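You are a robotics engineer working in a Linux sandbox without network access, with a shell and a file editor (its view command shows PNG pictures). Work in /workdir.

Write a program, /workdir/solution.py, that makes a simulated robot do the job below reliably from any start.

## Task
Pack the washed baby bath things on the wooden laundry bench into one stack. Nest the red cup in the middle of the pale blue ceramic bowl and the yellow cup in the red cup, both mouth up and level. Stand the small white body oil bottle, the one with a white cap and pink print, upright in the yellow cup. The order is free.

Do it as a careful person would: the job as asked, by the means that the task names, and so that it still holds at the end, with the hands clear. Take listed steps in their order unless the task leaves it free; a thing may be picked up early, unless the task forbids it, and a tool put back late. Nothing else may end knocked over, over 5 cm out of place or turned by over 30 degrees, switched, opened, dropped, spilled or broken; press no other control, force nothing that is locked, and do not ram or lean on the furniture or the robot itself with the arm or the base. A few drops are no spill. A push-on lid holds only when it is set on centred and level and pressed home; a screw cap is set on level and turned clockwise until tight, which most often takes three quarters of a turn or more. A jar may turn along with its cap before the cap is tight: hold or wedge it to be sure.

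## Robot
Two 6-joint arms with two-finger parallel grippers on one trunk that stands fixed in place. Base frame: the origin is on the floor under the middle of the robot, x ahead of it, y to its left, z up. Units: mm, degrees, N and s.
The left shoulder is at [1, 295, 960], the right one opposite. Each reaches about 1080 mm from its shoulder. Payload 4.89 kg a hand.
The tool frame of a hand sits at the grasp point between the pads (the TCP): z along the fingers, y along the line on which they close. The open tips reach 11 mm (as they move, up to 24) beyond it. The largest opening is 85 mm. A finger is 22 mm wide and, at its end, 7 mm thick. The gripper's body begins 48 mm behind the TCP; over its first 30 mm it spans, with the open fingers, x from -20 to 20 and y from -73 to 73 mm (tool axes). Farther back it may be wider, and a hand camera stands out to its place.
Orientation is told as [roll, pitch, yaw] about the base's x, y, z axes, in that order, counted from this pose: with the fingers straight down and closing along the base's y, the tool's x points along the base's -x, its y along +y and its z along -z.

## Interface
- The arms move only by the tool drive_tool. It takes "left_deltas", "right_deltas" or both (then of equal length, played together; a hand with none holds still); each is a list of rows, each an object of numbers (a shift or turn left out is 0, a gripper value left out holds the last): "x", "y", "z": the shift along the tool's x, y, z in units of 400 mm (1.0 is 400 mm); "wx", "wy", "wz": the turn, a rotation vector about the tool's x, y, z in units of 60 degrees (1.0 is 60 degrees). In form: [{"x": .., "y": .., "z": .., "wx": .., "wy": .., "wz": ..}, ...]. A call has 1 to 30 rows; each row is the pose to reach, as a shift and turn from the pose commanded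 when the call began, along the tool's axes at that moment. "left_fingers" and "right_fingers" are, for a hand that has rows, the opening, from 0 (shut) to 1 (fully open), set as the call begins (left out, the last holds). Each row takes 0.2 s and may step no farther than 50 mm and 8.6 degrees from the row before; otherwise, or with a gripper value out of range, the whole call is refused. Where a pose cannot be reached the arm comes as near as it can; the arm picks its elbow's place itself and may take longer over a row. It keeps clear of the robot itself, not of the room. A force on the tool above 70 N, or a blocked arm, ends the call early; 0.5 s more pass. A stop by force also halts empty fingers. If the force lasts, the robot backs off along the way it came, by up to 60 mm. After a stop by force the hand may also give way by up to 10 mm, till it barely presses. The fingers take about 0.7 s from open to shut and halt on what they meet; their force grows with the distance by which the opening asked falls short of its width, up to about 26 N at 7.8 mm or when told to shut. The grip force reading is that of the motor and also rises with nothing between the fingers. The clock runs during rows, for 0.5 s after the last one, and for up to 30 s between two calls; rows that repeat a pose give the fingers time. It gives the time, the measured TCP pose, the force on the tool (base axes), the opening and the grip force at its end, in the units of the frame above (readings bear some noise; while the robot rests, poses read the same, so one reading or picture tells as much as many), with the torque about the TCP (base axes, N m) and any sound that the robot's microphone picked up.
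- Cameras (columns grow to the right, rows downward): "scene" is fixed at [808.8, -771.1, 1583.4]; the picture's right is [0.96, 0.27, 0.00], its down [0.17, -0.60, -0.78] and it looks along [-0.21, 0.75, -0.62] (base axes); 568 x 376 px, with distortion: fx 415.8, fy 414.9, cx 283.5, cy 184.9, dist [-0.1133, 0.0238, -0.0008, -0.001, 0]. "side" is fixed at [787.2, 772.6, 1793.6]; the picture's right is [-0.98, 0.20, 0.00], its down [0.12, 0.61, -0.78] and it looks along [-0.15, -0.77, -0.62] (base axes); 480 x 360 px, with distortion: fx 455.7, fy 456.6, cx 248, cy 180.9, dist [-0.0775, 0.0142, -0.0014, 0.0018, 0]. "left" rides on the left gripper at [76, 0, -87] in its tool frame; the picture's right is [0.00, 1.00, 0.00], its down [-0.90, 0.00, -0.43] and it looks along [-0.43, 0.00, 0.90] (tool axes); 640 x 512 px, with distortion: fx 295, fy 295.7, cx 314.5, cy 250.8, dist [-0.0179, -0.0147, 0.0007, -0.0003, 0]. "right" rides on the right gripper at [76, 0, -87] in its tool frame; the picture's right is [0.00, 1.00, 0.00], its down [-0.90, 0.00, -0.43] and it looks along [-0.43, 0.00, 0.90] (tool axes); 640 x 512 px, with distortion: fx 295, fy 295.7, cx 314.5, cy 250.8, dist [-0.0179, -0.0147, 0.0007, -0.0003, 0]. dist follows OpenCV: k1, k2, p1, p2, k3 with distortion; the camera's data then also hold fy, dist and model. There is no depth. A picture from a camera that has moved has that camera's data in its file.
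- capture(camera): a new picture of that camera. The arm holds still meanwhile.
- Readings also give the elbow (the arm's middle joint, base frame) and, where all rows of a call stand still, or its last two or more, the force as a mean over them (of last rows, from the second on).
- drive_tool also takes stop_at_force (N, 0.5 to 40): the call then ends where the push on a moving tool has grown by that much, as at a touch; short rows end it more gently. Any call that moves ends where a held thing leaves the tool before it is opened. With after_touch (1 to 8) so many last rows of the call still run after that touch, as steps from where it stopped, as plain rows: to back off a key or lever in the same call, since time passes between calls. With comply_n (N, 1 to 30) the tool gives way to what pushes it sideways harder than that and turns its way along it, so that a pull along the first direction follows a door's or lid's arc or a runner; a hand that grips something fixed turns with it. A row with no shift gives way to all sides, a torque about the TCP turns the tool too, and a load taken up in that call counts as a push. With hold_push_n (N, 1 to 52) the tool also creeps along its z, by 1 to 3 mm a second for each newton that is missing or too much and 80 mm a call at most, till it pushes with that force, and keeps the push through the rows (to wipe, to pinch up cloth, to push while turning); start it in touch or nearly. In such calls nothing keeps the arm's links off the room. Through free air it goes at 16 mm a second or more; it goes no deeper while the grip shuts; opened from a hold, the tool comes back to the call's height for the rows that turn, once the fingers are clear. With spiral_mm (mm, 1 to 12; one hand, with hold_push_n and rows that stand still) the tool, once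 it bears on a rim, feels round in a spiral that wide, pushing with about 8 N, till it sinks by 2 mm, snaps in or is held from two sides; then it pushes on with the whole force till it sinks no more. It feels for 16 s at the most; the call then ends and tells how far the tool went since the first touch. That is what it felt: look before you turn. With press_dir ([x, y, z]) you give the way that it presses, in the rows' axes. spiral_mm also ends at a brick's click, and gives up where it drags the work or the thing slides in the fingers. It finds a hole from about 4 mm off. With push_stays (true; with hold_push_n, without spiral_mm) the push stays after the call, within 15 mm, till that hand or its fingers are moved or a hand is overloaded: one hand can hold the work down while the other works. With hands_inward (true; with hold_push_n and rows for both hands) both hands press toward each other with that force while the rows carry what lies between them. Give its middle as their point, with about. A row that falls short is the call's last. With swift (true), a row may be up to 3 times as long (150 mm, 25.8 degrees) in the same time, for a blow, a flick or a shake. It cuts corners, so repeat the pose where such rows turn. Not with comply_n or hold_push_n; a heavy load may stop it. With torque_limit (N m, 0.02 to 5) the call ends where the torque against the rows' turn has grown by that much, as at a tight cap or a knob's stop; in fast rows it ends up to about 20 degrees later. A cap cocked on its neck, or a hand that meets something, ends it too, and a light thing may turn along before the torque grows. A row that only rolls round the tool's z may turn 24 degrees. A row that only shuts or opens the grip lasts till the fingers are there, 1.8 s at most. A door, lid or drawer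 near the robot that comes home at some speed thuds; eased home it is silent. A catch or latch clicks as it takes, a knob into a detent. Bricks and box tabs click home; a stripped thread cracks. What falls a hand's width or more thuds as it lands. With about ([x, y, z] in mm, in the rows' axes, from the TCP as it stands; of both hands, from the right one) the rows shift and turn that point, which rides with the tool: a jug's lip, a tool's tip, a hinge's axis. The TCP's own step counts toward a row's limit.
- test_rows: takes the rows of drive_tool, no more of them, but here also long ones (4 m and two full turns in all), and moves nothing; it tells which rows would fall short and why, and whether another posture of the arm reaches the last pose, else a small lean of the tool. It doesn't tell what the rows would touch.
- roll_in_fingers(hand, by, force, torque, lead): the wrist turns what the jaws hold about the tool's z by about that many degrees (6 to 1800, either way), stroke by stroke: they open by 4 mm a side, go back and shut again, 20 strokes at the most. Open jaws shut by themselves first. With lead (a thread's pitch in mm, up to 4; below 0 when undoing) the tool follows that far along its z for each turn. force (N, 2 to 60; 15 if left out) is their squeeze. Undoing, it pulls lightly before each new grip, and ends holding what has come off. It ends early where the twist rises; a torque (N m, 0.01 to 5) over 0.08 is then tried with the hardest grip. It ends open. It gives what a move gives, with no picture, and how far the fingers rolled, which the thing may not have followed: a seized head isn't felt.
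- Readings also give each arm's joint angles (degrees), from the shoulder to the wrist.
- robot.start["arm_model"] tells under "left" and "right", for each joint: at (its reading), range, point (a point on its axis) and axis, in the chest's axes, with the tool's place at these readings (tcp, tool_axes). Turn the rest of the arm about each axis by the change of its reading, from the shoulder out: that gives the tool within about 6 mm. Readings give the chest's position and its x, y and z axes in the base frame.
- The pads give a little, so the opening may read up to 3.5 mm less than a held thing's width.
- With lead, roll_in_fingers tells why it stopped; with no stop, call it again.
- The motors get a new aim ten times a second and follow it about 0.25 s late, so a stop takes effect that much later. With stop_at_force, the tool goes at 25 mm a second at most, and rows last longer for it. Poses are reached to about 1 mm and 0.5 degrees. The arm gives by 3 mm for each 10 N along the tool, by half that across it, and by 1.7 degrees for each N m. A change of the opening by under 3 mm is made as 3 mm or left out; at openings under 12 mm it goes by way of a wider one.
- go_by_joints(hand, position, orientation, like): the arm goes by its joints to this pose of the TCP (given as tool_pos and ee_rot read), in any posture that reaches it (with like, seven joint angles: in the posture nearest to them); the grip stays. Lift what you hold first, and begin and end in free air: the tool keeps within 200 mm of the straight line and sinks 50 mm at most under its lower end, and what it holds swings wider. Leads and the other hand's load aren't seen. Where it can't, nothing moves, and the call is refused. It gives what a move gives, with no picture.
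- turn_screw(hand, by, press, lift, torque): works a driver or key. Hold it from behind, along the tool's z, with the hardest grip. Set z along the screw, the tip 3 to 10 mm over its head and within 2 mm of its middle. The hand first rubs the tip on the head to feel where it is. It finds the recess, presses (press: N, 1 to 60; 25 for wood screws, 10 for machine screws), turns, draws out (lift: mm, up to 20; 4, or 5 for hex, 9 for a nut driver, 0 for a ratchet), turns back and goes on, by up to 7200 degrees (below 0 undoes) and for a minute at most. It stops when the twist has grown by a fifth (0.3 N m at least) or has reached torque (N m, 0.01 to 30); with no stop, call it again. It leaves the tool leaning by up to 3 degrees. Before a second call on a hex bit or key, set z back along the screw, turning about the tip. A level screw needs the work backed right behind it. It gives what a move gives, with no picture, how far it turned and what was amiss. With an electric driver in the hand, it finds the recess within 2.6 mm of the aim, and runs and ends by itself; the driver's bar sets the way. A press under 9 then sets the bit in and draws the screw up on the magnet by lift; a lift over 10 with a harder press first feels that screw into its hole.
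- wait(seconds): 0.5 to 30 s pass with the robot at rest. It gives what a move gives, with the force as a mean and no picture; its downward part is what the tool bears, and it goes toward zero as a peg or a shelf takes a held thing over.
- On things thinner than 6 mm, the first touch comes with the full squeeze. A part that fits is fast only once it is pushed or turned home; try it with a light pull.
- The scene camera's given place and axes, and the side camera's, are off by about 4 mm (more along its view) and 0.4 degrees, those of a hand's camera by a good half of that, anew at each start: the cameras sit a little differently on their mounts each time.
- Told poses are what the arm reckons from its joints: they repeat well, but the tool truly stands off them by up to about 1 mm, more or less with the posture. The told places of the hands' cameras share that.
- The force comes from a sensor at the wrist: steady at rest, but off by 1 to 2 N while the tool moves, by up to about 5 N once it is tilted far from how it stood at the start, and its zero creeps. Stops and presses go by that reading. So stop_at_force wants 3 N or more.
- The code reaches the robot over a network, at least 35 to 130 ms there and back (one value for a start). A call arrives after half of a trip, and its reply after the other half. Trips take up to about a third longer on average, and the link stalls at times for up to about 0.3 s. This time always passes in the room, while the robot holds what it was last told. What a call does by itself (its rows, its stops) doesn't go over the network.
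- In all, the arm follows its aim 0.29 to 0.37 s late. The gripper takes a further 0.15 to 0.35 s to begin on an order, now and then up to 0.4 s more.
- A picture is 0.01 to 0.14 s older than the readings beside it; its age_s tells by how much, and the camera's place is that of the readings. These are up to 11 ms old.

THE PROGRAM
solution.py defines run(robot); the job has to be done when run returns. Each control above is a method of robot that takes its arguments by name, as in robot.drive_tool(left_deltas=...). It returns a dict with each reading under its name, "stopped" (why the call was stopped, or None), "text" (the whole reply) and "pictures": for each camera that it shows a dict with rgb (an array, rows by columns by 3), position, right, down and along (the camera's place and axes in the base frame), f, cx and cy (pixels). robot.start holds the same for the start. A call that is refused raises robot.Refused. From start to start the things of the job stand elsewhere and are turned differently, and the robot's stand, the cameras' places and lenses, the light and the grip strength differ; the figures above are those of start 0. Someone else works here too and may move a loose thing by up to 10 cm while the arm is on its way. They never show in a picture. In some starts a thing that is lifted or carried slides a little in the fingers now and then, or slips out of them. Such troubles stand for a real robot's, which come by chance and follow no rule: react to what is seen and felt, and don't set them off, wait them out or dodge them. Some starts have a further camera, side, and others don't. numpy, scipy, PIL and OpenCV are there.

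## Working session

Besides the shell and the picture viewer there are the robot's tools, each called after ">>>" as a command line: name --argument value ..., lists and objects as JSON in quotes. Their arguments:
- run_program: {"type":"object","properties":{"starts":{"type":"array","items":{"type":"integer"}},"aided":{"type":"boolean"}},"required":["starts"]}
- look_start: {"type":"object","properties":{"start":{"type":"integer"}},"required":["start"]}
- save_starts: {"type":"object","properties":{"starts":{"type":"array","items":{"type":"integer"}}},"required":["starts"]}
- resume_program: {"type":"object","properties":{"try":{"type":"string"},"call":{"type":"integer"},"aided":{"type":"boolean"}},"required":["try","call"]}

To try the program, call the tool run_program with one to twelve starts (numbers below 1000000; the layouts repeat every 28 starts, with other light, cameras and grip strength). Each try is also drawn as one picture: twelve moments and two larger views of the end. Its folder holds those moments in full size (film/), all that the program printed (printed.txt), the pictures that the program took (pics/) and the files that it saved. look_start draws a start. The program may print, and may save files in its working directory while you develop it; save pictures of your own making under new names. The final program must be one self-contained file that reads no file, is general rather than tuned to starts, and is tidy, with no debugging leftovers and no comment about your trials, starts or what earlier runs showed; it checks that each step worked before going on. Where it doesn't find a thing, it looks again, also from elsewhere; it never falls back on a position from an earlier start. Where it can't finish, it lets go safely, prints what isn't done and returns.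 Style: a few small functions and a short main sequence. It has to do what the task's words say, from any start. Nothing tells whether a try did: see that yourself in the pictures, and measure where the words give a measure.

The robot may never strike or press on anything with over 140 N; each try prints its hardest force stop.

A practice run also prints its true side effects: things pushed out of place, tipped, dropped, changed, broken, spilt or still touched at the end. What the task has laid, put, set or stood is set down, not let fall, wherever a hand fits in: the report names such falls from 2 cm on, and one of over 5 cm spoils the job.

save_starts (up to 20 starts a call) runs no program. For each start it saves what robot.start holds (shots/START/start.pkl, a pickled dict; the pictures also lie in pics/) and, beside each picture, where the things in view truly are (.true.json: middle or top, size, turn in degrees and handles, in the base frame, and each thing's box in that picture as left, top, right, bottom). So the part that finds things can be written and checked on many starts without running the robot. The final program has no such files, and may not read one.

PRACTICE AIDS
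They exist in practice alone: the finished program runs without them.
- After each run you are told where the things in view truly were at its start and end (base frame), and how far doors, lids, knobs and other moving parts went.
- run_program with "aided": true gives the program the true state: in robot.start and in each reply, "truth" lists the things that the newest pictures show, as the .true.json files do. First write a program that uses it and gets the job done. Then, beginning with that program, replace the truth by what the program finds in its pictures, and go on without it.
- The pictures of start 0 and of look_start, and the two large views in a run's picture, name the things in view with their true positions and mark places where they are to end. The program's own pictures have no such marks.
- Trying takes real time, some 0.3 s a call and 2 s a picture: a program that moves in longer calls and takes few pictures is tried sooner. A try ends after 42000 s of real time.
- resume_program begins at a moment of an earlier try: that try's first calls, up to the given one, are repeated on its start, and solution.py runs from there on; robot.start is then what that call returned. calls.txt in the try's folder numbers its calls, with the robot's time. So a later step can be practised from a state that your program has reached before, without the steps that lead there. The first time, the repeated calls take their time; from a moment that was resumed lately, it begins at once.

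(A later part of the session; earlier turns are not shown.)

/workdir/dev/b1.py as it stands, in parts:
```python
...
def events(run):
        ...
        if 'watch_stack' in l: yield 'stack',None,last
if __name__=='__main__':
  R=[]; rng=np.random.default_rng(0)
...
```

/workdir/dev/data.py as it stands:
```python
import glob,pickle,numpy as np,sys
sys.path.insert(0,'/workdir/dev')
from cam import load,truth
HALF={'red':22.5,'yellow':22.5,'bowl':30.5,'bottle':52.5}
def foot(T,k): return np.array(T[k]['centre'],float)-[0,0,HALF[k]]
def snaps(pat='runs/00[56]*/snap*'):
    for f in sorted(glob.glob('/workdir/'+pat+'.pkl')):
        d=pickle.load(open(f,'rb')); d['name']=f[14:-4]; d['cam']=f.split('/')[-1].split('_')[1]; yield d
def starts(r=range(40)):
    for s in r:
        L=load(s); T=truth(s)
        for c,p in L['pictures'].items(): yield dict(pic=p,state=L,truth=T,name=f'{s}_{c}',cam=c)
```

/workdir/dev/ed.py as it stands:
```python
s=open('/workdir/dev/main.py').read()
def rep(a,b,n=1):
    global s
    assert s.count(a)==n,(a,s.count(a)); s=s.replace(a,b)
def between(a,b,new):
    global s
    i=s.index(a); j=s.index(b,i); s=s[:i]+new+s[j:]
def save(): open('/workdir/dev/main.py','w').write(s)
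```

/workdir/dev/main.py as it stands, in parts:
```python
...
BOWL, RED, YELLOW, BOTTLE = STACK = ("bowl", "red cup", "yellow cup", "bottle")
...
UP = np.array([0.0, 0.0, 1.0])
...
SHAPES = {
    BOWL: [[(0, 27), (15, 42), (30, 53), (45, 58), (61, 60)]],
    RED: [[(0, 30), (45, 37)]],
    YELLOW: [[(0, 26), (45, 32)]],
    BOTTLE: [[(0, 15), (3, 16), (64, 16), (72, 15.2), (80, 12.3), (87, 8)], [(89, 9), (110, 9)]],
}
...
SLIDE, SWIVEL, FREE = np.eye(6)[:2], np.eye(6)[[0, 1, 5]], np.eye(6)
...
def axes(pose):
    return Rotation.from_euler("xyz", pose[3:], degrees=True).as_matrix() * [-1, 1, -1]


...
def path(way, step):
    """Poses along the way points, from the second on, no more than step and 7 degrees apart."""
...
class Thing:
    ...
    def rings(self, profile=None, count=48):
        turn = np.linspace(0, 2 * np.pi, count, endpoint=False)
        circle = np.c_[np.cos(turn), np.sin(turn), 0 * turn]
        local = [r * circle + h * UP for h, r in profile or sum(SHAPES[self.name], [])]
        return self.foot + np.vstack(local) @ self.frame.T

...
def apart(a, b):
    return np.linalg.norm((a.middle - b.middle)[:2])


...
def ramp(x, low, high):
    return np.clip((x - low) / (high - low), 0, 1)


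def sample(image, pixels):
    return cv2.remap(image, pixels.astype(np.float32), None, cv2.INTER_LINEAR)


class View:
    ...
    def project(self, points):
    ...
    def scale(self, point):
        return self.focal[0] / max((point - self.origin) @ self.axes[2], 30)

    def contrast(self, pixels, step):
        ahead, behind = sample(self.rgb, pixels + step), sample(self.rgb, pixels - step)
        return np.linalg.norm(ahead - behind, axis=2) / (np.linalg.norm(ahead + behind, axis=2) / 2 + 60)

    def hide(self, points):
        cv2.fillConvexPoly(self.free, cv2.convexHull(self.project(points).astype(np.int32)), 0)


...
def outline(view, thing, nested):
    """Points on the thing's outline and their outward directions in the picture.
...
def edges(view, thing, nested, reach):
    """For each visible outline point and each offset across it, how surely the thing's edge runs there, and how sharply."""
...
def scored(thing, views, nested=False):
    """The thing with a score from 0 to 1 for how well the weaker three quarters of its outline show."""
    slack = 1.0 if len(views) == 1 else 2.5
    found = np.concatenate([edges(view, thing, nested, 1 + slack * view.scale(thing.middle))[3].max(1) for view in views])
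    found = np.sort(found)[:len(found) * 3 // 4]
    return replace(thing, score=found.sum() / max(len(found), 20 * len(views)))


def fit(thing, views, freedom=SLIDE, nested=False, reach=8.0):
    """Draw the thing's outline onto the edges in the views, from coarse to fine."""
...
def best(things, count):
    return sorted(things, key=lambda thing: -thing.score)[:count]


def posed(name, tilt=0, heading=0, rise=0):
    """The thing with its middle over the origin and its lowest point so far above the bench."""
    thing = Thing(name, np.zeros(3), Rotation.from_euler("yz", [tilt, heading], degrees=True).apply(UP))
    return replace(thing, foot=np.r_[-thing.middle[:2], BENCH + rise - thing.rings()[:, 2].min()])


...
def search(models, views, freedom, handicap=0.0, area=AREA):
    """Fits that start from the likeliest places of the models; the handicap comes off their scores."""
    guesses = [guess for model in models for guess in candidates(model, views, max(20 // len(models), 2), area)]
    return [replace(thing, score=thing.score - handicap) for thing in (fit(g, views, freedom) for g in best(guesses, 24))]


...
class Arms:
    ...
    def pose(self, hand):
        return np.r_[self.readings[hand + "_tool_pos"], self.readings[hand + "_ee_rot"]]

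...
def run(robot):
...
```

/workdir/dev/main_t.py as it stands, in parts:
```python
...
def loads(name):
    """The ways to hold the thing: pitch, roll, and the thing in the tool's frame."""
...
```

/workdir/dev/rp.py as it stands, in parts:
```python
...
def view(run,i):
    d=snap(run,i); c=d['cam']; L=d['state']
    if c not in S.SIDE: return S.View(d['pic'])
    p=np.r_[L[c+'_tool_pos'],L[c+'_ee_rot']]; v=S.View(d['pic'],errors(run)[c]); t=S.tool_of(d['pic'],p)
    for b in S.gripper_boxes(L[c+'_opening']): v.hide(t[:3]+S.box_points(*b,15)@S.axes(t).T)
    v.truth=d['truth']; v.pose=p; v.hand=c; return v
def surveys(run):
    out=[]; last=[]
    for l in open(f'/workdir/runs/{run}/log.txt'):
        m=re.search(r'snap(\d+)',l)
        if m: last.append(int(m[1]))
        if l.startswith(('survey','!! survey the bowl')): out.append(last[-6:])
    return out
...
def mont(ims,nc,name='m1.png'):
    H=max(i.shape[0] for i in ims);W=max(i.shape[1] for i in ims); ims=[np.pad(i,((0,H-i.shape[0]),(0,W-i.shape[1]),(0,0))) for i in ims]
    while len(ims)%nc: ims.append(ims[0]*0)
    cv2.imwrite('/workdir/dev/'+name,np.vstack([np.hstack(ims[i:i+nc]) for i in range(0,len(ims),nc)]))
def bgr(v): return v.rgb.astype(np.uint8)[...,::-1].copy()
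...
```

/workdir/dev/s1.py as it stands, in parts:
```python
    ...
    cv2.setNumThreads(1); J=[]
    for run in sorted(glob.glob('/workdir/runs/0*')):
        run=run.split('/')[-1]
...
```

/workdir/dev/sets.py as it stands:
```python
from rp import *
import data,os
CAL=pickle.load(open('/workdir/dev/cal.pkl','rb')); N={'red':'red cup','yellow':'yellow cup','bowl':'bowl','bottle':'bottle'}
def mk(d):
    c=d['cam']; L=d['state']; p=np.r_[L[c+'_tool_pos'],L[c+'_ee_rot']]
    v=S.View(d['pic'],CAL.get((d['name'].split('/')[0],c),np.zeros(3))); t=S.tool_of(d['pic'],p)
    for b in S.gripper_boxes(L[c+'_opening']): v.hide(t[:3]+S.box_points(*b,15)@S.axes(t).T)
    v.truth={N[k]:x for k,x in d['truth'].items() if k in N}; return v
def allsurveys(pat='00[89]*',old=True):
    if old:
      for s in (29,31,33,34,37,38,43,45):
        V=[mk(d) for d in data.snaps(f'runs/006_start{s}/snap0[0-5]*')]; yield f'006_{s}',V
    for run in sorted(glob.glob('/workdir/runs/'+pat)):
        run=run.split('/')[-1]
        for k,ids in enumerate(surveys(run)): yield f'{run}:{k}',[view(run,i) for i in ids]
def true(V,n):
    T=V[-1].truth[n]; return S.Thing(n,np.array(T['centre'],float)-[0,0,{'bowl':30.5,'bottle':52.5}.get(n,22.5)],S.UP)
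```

View /workdir/dev/m1.png

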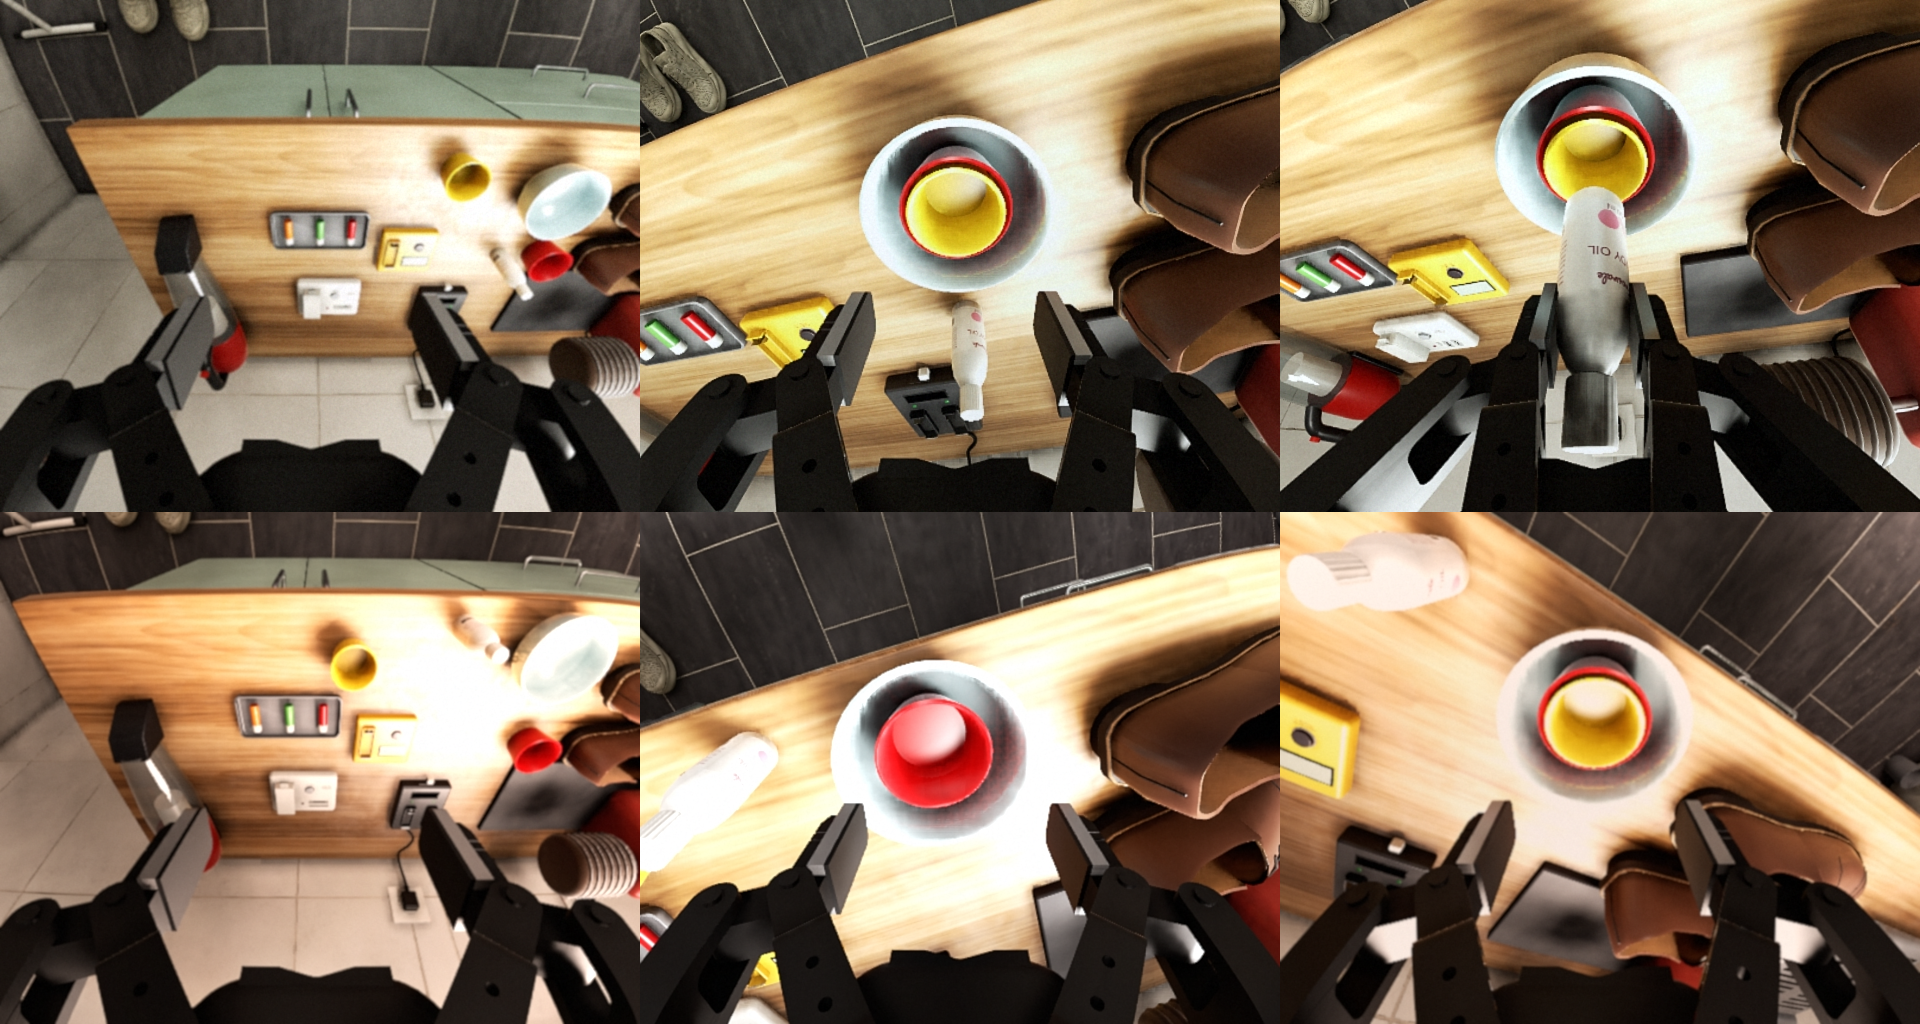

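```bash
cd /workdir/dev; cat > B.py <<'E'
# combined benchmark: python B.py [c][s][f]  c: close looks, s: survey fits, f: full survey search
from sets import *
from b1 import events
from main import *
from multiprocessing import Pool
def pt(T,n): return np.array(T[n]['centre'])
def standing(T,n): return n in T and T[n]['tilt']<=2 and pt(T,n)[2]<=(954 if n==BOTTLE else 931 if n==BOWL else 924)
def nest_test(tag,vs,T,kind,out,held=None):
    b0=true(vs,BOWL); bowl=fit(replace(b0,foot=b0.foot+[2,-2,0]),vs,reach=5); out.append(((kind,BOWL,''),tag,bowl.score,apart(bowl,b0),0))
    if len(vs)==1:
        riv=[fit(replace(b0,foot=b0.foot+r*np.array([np.cos(a),np.sin(a),0])),vs,reach=5) for a,r in zip(np.arange(8)*.785,[40,80]*4)]
        out.append(((kind,BOWL,'rival'),tag,max([x.score for x in riv if apart(x,b0)>8]+[0]),0,0))
    prev=bowl; ins=[n for n in STACK[1:] if n!=held and apart(true(vs,n),b0)<12 and T[n]['centre'][2]<{RED:929,YELLOW:933,BOTTLE:967}[n] and T[n]['tilt']<4]
    if any(n!=held and n not in ins and apart(true(vs,n),b0)<70 for n in STACK[1:]): return
    for n in STACK[1:]:
        if n==held: break
        t=fit(Thing(n,prev.foot+4*UP,UP),vs,nested=True,reach=4)
        if n not in ins: out.append(((kind,n,'absent'),tag,t.score,0,0)); break
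        top=n==ins[-1]; out.append(((kind,n,'top' if top else 'under'),tag,t.score,apart(t,true(vs,n)),fit(t,vs,FREE,nested=True,reach=2).tilt if top else 0)); prev=t
def job(run):
    out=[]; rng=np.random.default_rng(0); tg=run[1:3]+'_'+run[9:]
    if 'c' in MODE:
        ev=list(events(run)); loads={i:n for k,n,i in ev if k=='load'}
        for kind,n,i in [e for e in ev if e[2]<45]:
            v=view(run,i); T=v.truth; tag=f'{tg}:{i}'
            if kind=='stack':
                if i in loads:
                    if T[loads[i]]['tilt']>3 or v.pose[4]>26: continue
                    v.hide(true([v],loads[i]).rings())
                nest_test(tag,[v],T,'hover' if i in loads else 'after',out,loads.get(i))
            elif kind=='load':
                if T[n]['tilt']>2: continue
                t=true([v],n); x,y,z=axes(v.pose).T; F=np.array([[*y,0,0,0],[*x,0,0,0],[*z,0,0,0],[0,0,0,*y]])
                s=fit(t,[v],F[:1],reach=1.5); f=best([fit(replace(s,foot=s.foot+k*UP),[v],F,reach=4) for k in (7,0,-7,-14)],1)[0]
                out.append((('load',n,''),tag,f.score,np.linalg.norm((f.foot-t.foot)[:2]),f.tilt))
            elif standing(T,n):
                t=true([v],n)
                if np.linalg.norm((t.middle-v.pose[:3])[:2])>30: continue
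                a=rng.uniform(0,7); tr=fit(replace(t,foot=t.foot+5*np.array([np.cos(a),np.sin(a),0])),[v],reach=5); riv=[0]
                for a in np.arange(6)*np.pi/3:
                    x0=replace(t,foot=t.foot+rng.uniform(45,90)*np.array([np.cos(a),np.sin(a),0])); x=fit(x0,[v],reach=5)
                    if apart(x,x0)<14: riv.append(x.score)
                out+=[(('sight',n,''),tag,tr.score,apart(tr,t),0),(('sight',n,'rival'),tag,max(riv),0,0)]
    for k,ids in enumerate(surveys(run)[:5] if 's' in MODE or 'f' in MODE else []):
        if k==3 and run<'017': continue
        vs=[view(run,ids[i]) for i in (0,2,3,5)]; T=vs[-1].truth; tag=f'{tg}/{k}'
        if 's' in MODE: nest_test(tag,vs,T,'survey',out)
        if k==0:
            for n in STACK:
                if not standing(T,n): continue
                t=true(vs,n)
                if 'f' not in MODE: x=fit(replace(t,foot=t.foot+[3,-3,0]),vs); out.append((('loose',n,''),tag,x.score,apart(x,t),0)); continue
                found=search([posed(n)],vs,SLIDE)
                if n!=BOWL:
                    (_, low), (height, high) = SHAPES[n][0][0], SHAPES[n][0][-1]
                    found+=search([posed(n,90-np.degrees(max(high-low,0)/height),h) for h in range(0,360,30)],vs,SWIVEL,.2 if n==BOTTLE else .1)
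                good=best([x for x in found if apart(x,t)<7 and x.tilt<1],1); bad=best([x for x in found if apart(x,t)>=7 or x.tilt>1],1)
                out+=[(('loose',n,''),tag,good[0].score if good else 0,apart(good[0],t) if good else 0,0),(('loose',n,'rival'),tag,bad[0].score if bad else 0,0,0)]
    return out
MODE=sys.argv[1]
if __name__=='__main__':
    cv2.setNumThreads(1); runs={}
    for r in sorted(glob.glob('/workdir/runs/0*')):
        r=r.split('/')[-1]
        if r[:3]>='008' and r[:3] not in('013','014') and os.path.exists(f'/workdir/runs/{r}/snap07_right.pkl') and 'real' in open(f'/workdir/runs/{r}/log.txt').read()[-40:]: runs[r[9:]]=r
    runs=[r for r in runs.values() if len(sys.argv)<3 or re.search(sys.argv[2],r)]
    with Pool(2) as p: R=sum(p.map(job,runs,1),[])
    st={}
    for k,*x in R: st.setdefault(k,[]).append(x)
    print(len(runs),'runs')
    for k,X in sorted(st.items()):
        A=np.array([x[1:] for x in X],float); neg=k[2] in('rival','absent'); o=np.argsort(-A[:,0] if neg else A[:,0])
        s=f"{k[0]:6s} {k[1][:6]:6s} {k[2]:6s} n={len(X):3d} med {np.median(A[:,0]):.2f} p5 {np.percentile(A[:,0],95 if neg else 5):.2f} worst "+' '.join(f'{A[i,0]:.2f}({X[i][0]})' for i in o[:2])
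        if not neg: i=A[:,1].argmax(); s+=f' | err {np.median(A[:,1]):.1f} {A[i,1]:.1f}({X[i][0]})'
        if A[:,2].any(): i=A[:,2].argmax(); s+=f' tilt {A[i,2]:.0f}({X[i][0]})'
        print(s)
E
time timeout 570 python B.py cs | tee B_base.txt
```

```text
58 runs
after  bottle absent n= 58 med 0.13 p5 0.24 worst 0.30(16_161:16) 0.26(17_175:15)
after  bottle top    n= 56 med 0.89 p5 0.82 worst 0.64(12_114:26) 0.74(16_161:20) | err 1.1 3.3(17_177:19) tilt 9(09_103:19)
after  bowl          n=172 med 0.95 p5 0.85 worst 0.60(17_180:21) 0.61(12_114:26) | err 1.2 3.0(16_159:19)
after  bowl   rival  n=172 med 0.06 p5 0.21 worst 0.35(16_172:11) 0.34(09_102:15)
after  red cu top    n= 58 med 0.90 p5 0.85 worst 0.84(17_175:11) 0.84(12_118:11) | err 1.2 3.3(09_104:18) tilt 4(08_33:11)
after  red cu under  n=114 med 0.64 p5 0.51 worst 0.36(08_33:19) 0.44(16_173:27) | err 1.1 2.6(16_159:19)
after  yellow absent n= 58 med 0.00 p5 0.00 worst 0.00(08_33:11) 0.00(09_100:11)
after  yellow top    n= 58 med 0.88 p5 0.64 worst 0.34(17_180:31) 0.51(17_178:15) | err 1.3 4.2(17_180:31) tilt 22(17_180:31)
after  yellow under  n= 56 med 0.63 p5 0.57 worst 0.52(16_161:20) 0.56(12_118:19) | err 1.2 4.6(09_103:19)
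hover  bowl          n=177 med 0.95 p5 0.84 worst 0.65(17_180:10) 0.67(17_180:20) | err 1.1 3.0(16_159:18)
hover  bowl   rival  n=177 med 0.05 p5 0.16 worst 0.26(12_123:10) 0.22(17_174:18)
hover  red cu top    n= 57 med 0.86 p5 0.81 worst 0.79(12_118:14) 0.79(09_103:14) | err 1.0 2.6(09_103:14) tilt 9(12_116:21)
hover  red cu under  n= 60 med 0.76 p5 0.54 worst 0.39(08_33:18) 0.49(09_103:18) | err 1.1 2.6(16_159:18)
hover  yellow top    n= 60 med 0.89 p5 0.64 worst 0.44(17_178:36) 0.45(17_178:18) | err 1.2 3.6(17_178:27) tilt 11(17_178:36)
load   bottle        n= 56 med 0.85 p5 0.77 worst 0.71(16_163:18) 0.76(15_156:18) | err 1.3 5.0(10_111:25) tilt 7(17_178:36)
load   red cu        n= 58 med 0.91 p5 0.71 worst 0.44(17_178:10) 0.51(17_180:10) | err 1.4 7.9(17_180:10) tilt 6(12_116:10)
load   yellow        n= 56 med 0.67 p5 0.41 worst 0.24(17_178:14) 0.41(17_175:14) | err 1.1 20.1(17_180:30) tilt 8(17_180:30)
loose  bottle        n= 58 med 0.74 p5 0.61 worst 0.49(16_161/0) 0.51(12_116/0) | err 2.0 4.8(09_103/0)
loose  bowl          n= 58 med 0.96 p5 0.93 worst 0.74(17_180/0) 0.90(17_178/0) | err 1.4 3.0(17_180/0)
loose  red cu        n= 58 med 0.84 p5 0.70 worst 0.66(16_172/0) 0.68(12_120/0) | err 1.5 4.0(17_180/0)
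loose  yellow        n= 58 med 0.85 p5 0.70 worst 0.44(17_180/0) 0.48(17_178/0) | err 1.3 3.5(17_180/0)
sight  bottle        n=134 med 0.86 p5 0.69 worst 0.56(12_116:23) 0.59(16_161:17) | err 1.2 6.9(12_120:17)
sight  bottle rival  n=134 med 0.27 p5 0.45 worst 0.51(10_108:25) 0.50(16_167:17)
sight  red cu        n=120 med 0.87 p5 0.73 worst 0.50(10_115:16) 0.64(17_179:16) | err 1.2 2.9(09_104:15)
sight  red cu rival  n=120 med 0.03 p5 0.11 worst 0.14(15_153:9) 0.14(17_178:9)
sight  yellow        n=117 med 0.88 p5 0.69 worst 0.44(17_180:28) 0.53(17_180:29) | err 1.1 2.9(17_185:19)
sight  yellow rival  n=117 med 0.01 p5 0.09 worst 0.11(12_120:13) 0.11(16_173:13)
survey bottle absent n= 12 med 0.06 p5 0.10 worst 0.11(12_119/1) 0.10(17_180/4)
survey bottle top    n= 56 med 0.78 p5 0.61 worst 0.51(12_123/1) 0.58(15_153/1) | err 1.3 3.0(16_165/1) tilt 5(15_155/1)
survey bowl          n=151 med 0.95 p5 0.86 worst 0.74(17_180/0) 0.76(17_180/1) | err 1.5 3.0(17_180/3)
survey red cu absent n= 77 med 0.00 p5 0.00 worst 0.00(08_33/0) 0.00(09_100/0)
survey red cu top    n=  6 med 0.91 p5 0.88 worst 0.88(17_180/2) 0.90(10_111/1) | err 1.6 3.5(15_160/1) tilt 7(12_116/1)
survey red cu under  n= 68 med 0.46 p5 0.34 worst 0.30(09_104/2) 0.31(17_178/3) | err 1.8 5.4(17_174/1)
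survey yellow absent n=  6 med 0.00 p5 0.00 worst 0.00(10_111/1) 0.00(12_116/1)
survey yellow top    n= 12 med 0.86 p5 0.43 worst 0.40(17_180/4) 0.45(17_180/3) | err 1.2 2.6(17_180/4) tilt 6(17_180/3)
survey yellow under  n= 56 med 0.51 p5 0.36 worst 0.33(17_174/1) 0.34(17_176/2) | err 1.3 3.4(17_182/1)
real	1m31.561s
user	2m53.237s
sys	0m4.975s
```

```bash
cd /workdir/dev; python - <<'E'
from sets import *
from main import *
np.set_printoptions(linewidth=200)
ims=[]
for run,i in (('017_start178',18),('017_start180',31),('017_start180',21),('017_start180',35),('017_start180',32),('017_start180',5)):
    v=view(run,i); t=true([v],YELLOW if i!=21 else RED); c=v.project(t.middle).astype(int); w=int(75*v.scale(t.middle))
    crop=lambda a: cv2.resize(np.pad(a,((200,200),(200,200))+((0,0),)*(a.ndim-2))[200+c[1]-w:200+c[1]+w,200+c[0]-w:200+c[0]+w],(320,320),interpolation=0)
    ims+=[crop(bgr(v)),crop(np.uint8(255*np.dstack([v.likeness[BOWL],v.likeness[YELLOW],v.likeness[RED]])))]
    print(run,i,'white',np.percentile(v.rgb.reshape(-1,3),99.7,0).round())
    top=t.foot+45*UP; px=v.project(top+np.arange(38,17,-2)[:,None]*[0,1,0]); print(sample(v.rgb,px[None])[0].round().astype(int).tolist())
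mont(ims,4)
E
```

```text
017_start178 18 white [255. 254. 254.]
[[56, 40, 38], [103, 42, 40], [217, 52, 46], [137, 36, 9], [246, 236, 161], [224, 204, 59], [194, 156, 19], [183, 140, 11], [180, 133, 9], [173, 123, 5], [169, 120, 6]]
017_start180 31 white [255. 244. 233.]
[[73, 47, 43], [86, 44, 39], [182, 73, 69], [230, 103, 84], [253, 200, 121], [243, 203, 60], [229, 179, 30], [220, 164, 22], [213, 153, 17], [210, 148, 14], [208, 144, 12]]
017_start180 21 white [255. 255. 255.]
[[89, 59, 59], [136, 67, 68], [250, 88, 93], [244, 33, 36], [200, 7, 8], [190, 5, 5], [184, 4, 5], [175, 3, 3], [169, 3, 4], [154, 2, 2], [141, 2, 2]]
017_start180 35 white [255. 251. 239.]
[[128, 104, 91], [115, 91, 80], [114, 87, 70], [137, 105, 67], [186, 150, 78], [230, 191, 82], [249, 204, 69], [250, 199, 51], [245, 189, 39], [240, 181, 34], [235, 174, 30]]
017_start180 32 white [255. 255. 255.]
[[97, 72, 71], [136, 77, 76], [194, 88, 81], [196, 83, 56], [204, 132, 77], [243, 219, 141], [247, 232, 128], [217, 180, 54], [195, 142, 13], [186, 128, 7], [182, 123, 8]]
017_start180 5 white [255. 255. 255.]
[[255, 255, 238], [255, 255, 240], [255, 255, 238], [255, 254, 223], [254, 242, 180], [238, 194, 101], [208, 137, 33], [188, 108, 7], [175, 95, 2], [163, 86, 2], [149, 76, 1]]
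```

View /workdir/dev/m1.png

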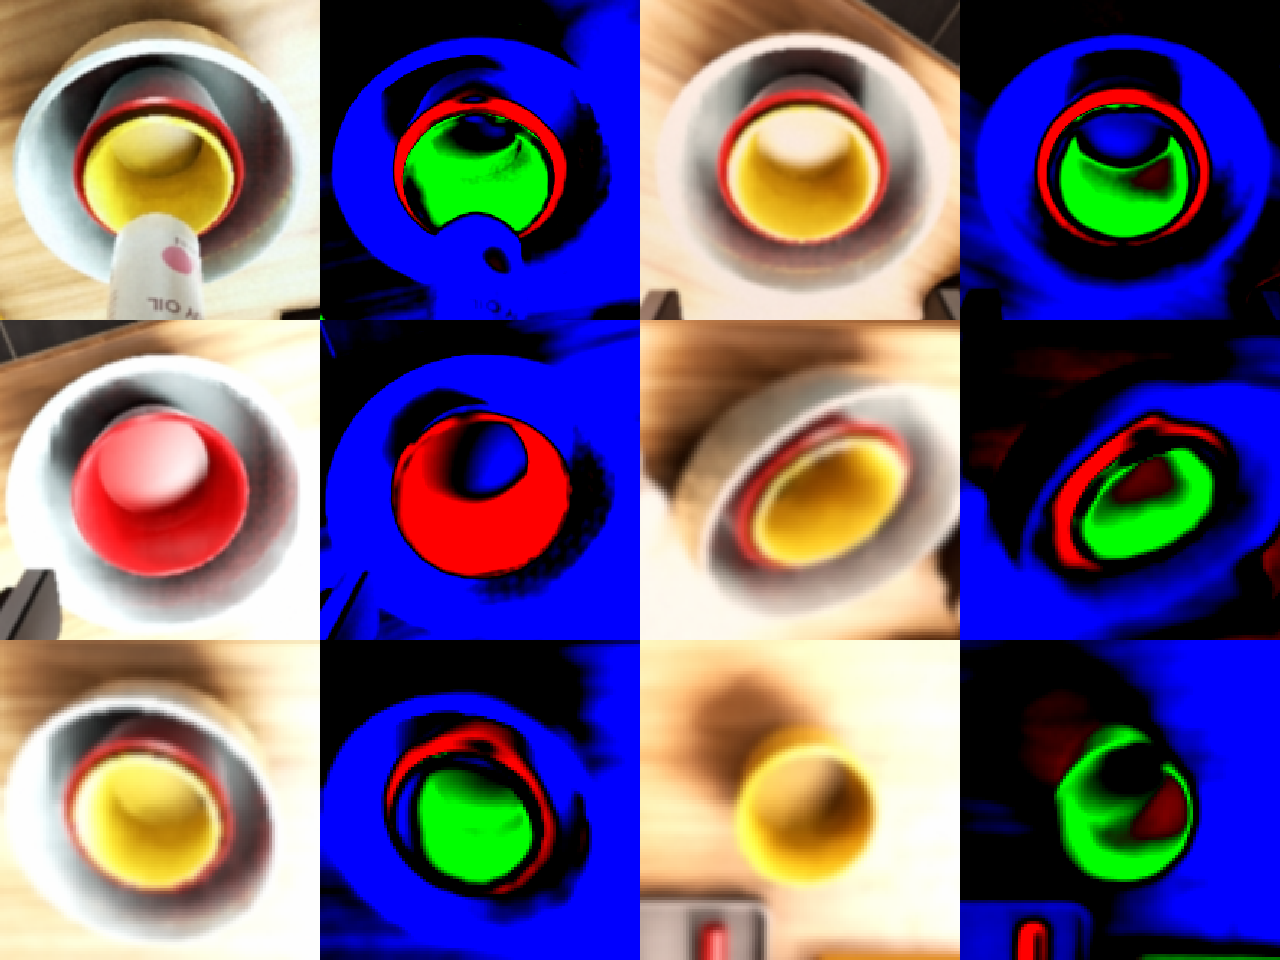

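```bash
cd /workdir/dev; python - <<'E'
import ed
from ed import rep,between,save
between('def edges(','def scored(','''def edges(view, thing, nested, reach):
    """For each visible outline point and each offset across it, how surely the thing's edge runs there, and how sharply."""
    points, normals = outline(view, thing, nested)
    spots, offsets = view.project(points), np.arange(-int(reach) - 3, int(reach) + 4.0)
    pixels = spots[:, None] + offsets[:, None] * normals[:, None]
    like, free = sample(view.likeness[thing.name], pixels), sample(view.free, pixels)
    across, along = (view.contrast(pixels[:, 3:-3], way[:, None]) for way in (normals, normals[:, ::-1] * [-1, 1]))
    # Glare bleaches an edge: the colour of the body makes up for it, and where all is bleached nothing is seen.
    body = (0.7 * spots + 0.3 * spots.mean(0))[None]
    share = (sample(view.likeness[thing.name], body) * sample(view.free, body)).sum() / (sample(view.free, body).sum() + 1)
    bleached = sample(view.rgb, pixels[:, np.abs(offsets) <= 3]).mean(2).min(1) > 225
    # The bottle's white is a poor guide, and none at all in the shade of the hand.
    trust = 1.0 if thing.name != BOTTLE else 0.5 * (view.scale(thing.middle) < 1.1)
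    tint = np.maximum(np.maximum(like[:, :-6], like[:, 1:-5]), 0.6 * ramp(share, 0.15, 0.5) * (thing.name in (RED, YELLOW)))
    colour = 1 - trust * (1 - np.sqrt(tint))
    sure = across**2 / (across**2 + 10 * along**2 + 0.015**2) * colour * free[:, :-6] * free[:, 6:]
    sharp = sure * across / (across + 0.1) * (1 - 0.6 * trust * like[:, 6:] ** 2)
    seen = (free[:, np.abs(offsets) == 3] > 0.99).all(1) & ~bleached
    return points[seen], normals[seen], offsets[3:-3], sure[seen], sharp[seen]


''')
save()
E
time timeout 570 python B.py cs | tee B_1.txt
```

```text
58 runs
after  bottle absent n= 58 med 0.13 p5 0.23 worst 0.25(15_162:15) 0.24(16_171:22)
after  bottle top    n= 56 med 0.89 p5 0.83 worst 0.77(16_161:20) 0.80(10_115:42) | err 1.1 3.3(17_177:19) tilt 9(09_103:19)
after  bowl          n=172 med 0.95 p5 0.85 worst 0.84(17_174:19) 0.85(10_115:42) | err 1.2 3.0(16_159:19)
after  bowl   rival  n=172 med 0.06 p5 0.23 worst 0.40(12_116:11) 0.35(16_172:11)
after  red cu top    n= 58 med 0.92 p5 0.90 worst 0.88(17_180:21) 0.89(15_154:18) | err 1.3 3.2(09_104:18) tilt 4(08_33:11)
after  red cu under  n=114 med 0.66 p5 0.52 worst 0.36(08_33:19) 0.44(16_173:27) | err 1.1 2.6(16_159:19)
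after  yellow absent n= 58 med 0.00 p5 0.00 worst 0.00(08_33:11) 0.00(09_100:11)
after  yellow top    n= 58 med 0.91 p5 0.78 worst 0.75(17_180:31) 0.77(17_175:15) | err 1.2 2.9(15_155:15) tilt 3(12_118:15)
after  yellow under  n= 56 med 0.74 p5 0.64 worst 0.60(15_153:19) 0.61(16_173:27) | err 1.2 5.5(09_103:19)
hover  bowl          n=177 med 0.95 p5 0.91 worst 0.80(17_178:27) 0.89(17_180:20) | err 1.1 3.0(16_159:18)
hover  bowl   rival  n=177 med 0.05 p5 0.17 worst 0.26(12_123:10) 0.22(17_174:18)
hover  red cu top    n= 57 med 0.90 p5 0.87 worst 0.85(17_174:14) 0.86(17_180:30) | err 1.0 2.6(09_103:14) tilt 11(16_161:14)
hover  red cu under  n= 60 med 0.76 p5 0.54 worst 0.46(08_33:18) 0.49(09_103:18) | err 1.1 2.6(16_159:18)
hover  yellow top    n= 60 med 0.91 p5 0.77 worst 0.76(17_178:27) 0.76(17_178:36) | err 1.3 4.1(12_118:18) tilt 8(10_109:18)
load   bottle        n= 56 med 0.85 p5 0.77 worst 0.74(16_163:18) 0.77(12_122:18) | err 1.3 5.0(10_111:25) tilt 7(17_178:36)
load   red cu        n= 58 med 0.91 p5 0.82 worst 0.78(17_180:10) 0.80(17_178:10) | err 1.3 2.5(10_109:10) tilt 2(12_121:10)
load   yellow        n= 56 med 0.79 p5 0.75 worst 0.61(17_180:30) 0.73(17_178:14) | err 1.5 2.8(17_180:30) tilt 2(17_176:21)
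loose  bottle        n= 58 med 0.74 p5 0.62 worst 0.56(12_116/0) 0.57(16_161/0) | err 2.0 4.8(09_103/0)
loose  bowl          n= 58 med 0.96 p5 0.93 worst 0.91(17_178/0) 0.92(16_161/0) | err 1.4 3.0(17_180/0)
loose  red cu        n= 58 med 0.84 p5 0.74 worst 0.71(16_172/0) 0.71(12_120/0) | err 1.5 4.0(17_180/0)
loose  yellow        n= 58 med 0.86 p5 0.77 worst 0.64(17_178/0) 0.68(17_180/0) | err 1.4 3.2(10_112/0)
sight  bottle        n=134 med 0.86 p5 0.72 worst 0.62(16_161:17) 0.68(15_156:17) | err 1.2 6.9(12_120:17)
sight  bottle rival  n=134 med 0.28 p5 0.47 worst 0.64(12_118:17) 0.51(09_106:24)
sight  red cu        n=120 med 0.88 p5 0.77 worst 0.57(10_115:16) 0.69(17_179:16) | err 1.2 2.9(09_104:15)
sight  red cu rival  n=120 med 0.16 p5 0.30 worst 0.37(09_106:16) 0.36(12_114:16)
sight  yellow        n=117 med 0.89 p5 0.79 worst 0.66(17_180:28) 0.72(17_180:29) | err 1.0 2.8(17_185:19)
sight  yellow rival  n=117 med 0.11 p5 0.20 worst 0.27(12_120:13) 0.26(16_159:13)
survey bottle absent n= 12 med 0.06 p5 0.10 worst 0.11(12_119/1) 0.10(17_180/4)
survey bottle top    n= 56 med 0.78 p5 0.61 worst 0.51(12_123/1) 0.58(15_153/1) | err 1.3 3.0(16_165/1) tilt 5(15_155/1)
survey bowl          n=151 med 0.95 p5 0.89 worst 0.84(17_174/1) 0.86(09_104/2) | err 1.5 3.0(17_180/0)
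survey red cu absent n= 77 med 0.00 p5 0.00 worst 0.00(08_33/0) 0.00(09_100/0)
survey red cu top    n=  6 med 0.91 p5 0.89 worst 0.88(17_180/2) 0.90(10_111/1) | err 1.6 3.7(15_160/1) tilt 7(12_116/1)
survey red cu under  n= 68 med 0.49 p5 0.36 worst 0.31(17_178/3) 0.31(09_104/2) | err 1.8 5.4(17_174/1)
survey yellow absent n=  6 med 0.00 p5 0.00 worst 0.00(10_111/1) 0.00(12_116/1)
survey yellow top    n= 12 med 0.89 p5 0.76 worst 0.76(17_180/3) 0.76(17_180/4) | err 1.3 2.7(17_180/3) tilt 2(09_100/1)
survey yellow under  n= 56 med 0.62 p5 0.44 worst 0.37(17_176/2) 0.39(17_174/1) | err 1.3 3.3(17_182/1)
real	1m32.776s
user	2m58.823s
sys	0m2.801s
```

```bash
cd /workdir/dev; cp main.py main_v7a.py; python - <<'E'
import ed
from ed import rep,between,save
rep('''    seen = (free[:, np.abs(offsets) == 3] > 0.99).all(1) & ~bleached
''','''    sure[bleached] = np.maximum(sure[bleached], 0.45)
    seen = (free[:, np.abs(offsets) == 3] > 0.99).all(1)
''')
save()
E
timeout 570 python B.py c | grep -E 'bottle|bowl'; timeout 400 python B.py f '1(0[0-4]|16|18|6[13]|7[58]|80)$'
```

```text
after  bottle absent n= 58 med 0.13 p5 0.23 worst 0.25(15_162:15) 0.24(16_171:22)
after  bottle top    n= 56 med 0.89 p5 0.82 worst 0.74(12_114:26) 0.75(16_161:20) | err 1.1 3.3(17_177:19) tilt 9(09_103:19)
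after  bowl          n=172 med 0.95 p5 0.85 worst 0.68(12_114:26) 0.69(17_180:21) | err 1.2 3.0(16_159:19)
after  bowl   rival  n=172 med 0.07 p5 0.27 worst 0.39(12_116:11) 0.38(17_180:21)
hover  bowl          n=177 med 0.95 p5 0.85 worst 0.74(17_180:10) 0.75(17_180:20) | err 1.1 3.0(16_159:18)
hover  bowl   rival  n=177 med 0.06 p5 0.26 worst 0.42(17_180:20) 0.39(16_163:18)
load   bottle        n= 56 med 0.85 p5 0.77 worst 0.72(16_163:18) 0.77(12_122:18) | err 1.3 5.0(10_111:25) tilt 7(17_178:36)
sight  bottle        n=134 med 0.86 p5 0.70 worst 0.61(12_116:23) 0.61(16_161:17) | err 1.2 6.9(12_120:17)
sight  bottle rival  n=134 med 0.28 p5 0.47 worst 0.56(12_118:17) 0.51(10_108:25)
12 runs
loose  bottle        n= 12 med 0.72 p5 0.53 worst 0.53(16_161/0) 0.53(12_116/0) | err 2.2 5.0(09_103/0)
loose  bottle rival  n= 12 med 0.37 p5 0.45 worst 0.46(09_104/0) 0.44(09_102/0)
loose  bowl          n= 12 med 0.95 p5 0.84 worst 0.77(17_180/0) 0.91(17_178/0) | err 1.6 3.2(17_180/0)
loose  bowl   rival  n= 12 med 0.39 p5 0.48 worst 0.48(09_104/0) 0.48(17_180/0)
loose  red cu        n= 12 med 0.84 p5 0.76 worst 0.74(12_116/0) 0.78(09_104/0) | err 1.5 3.7(17_180/0)
loose  red cu rival  n= 12 med 0.48 p5 0.54 worst 0.54(16_163/0) 0.54(12_118/0)
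loose  yellow        n= 12 med 0.82 p5 0.66 worst 0.64(17_178/0) 0.67(17_180/0) | err 1.4 3.2(17_180/0)
loose  yellow rival  n= 12 med 0.47 p5 0.52 worst 0.53(09_102/0) 0.51(12_116/0)
```

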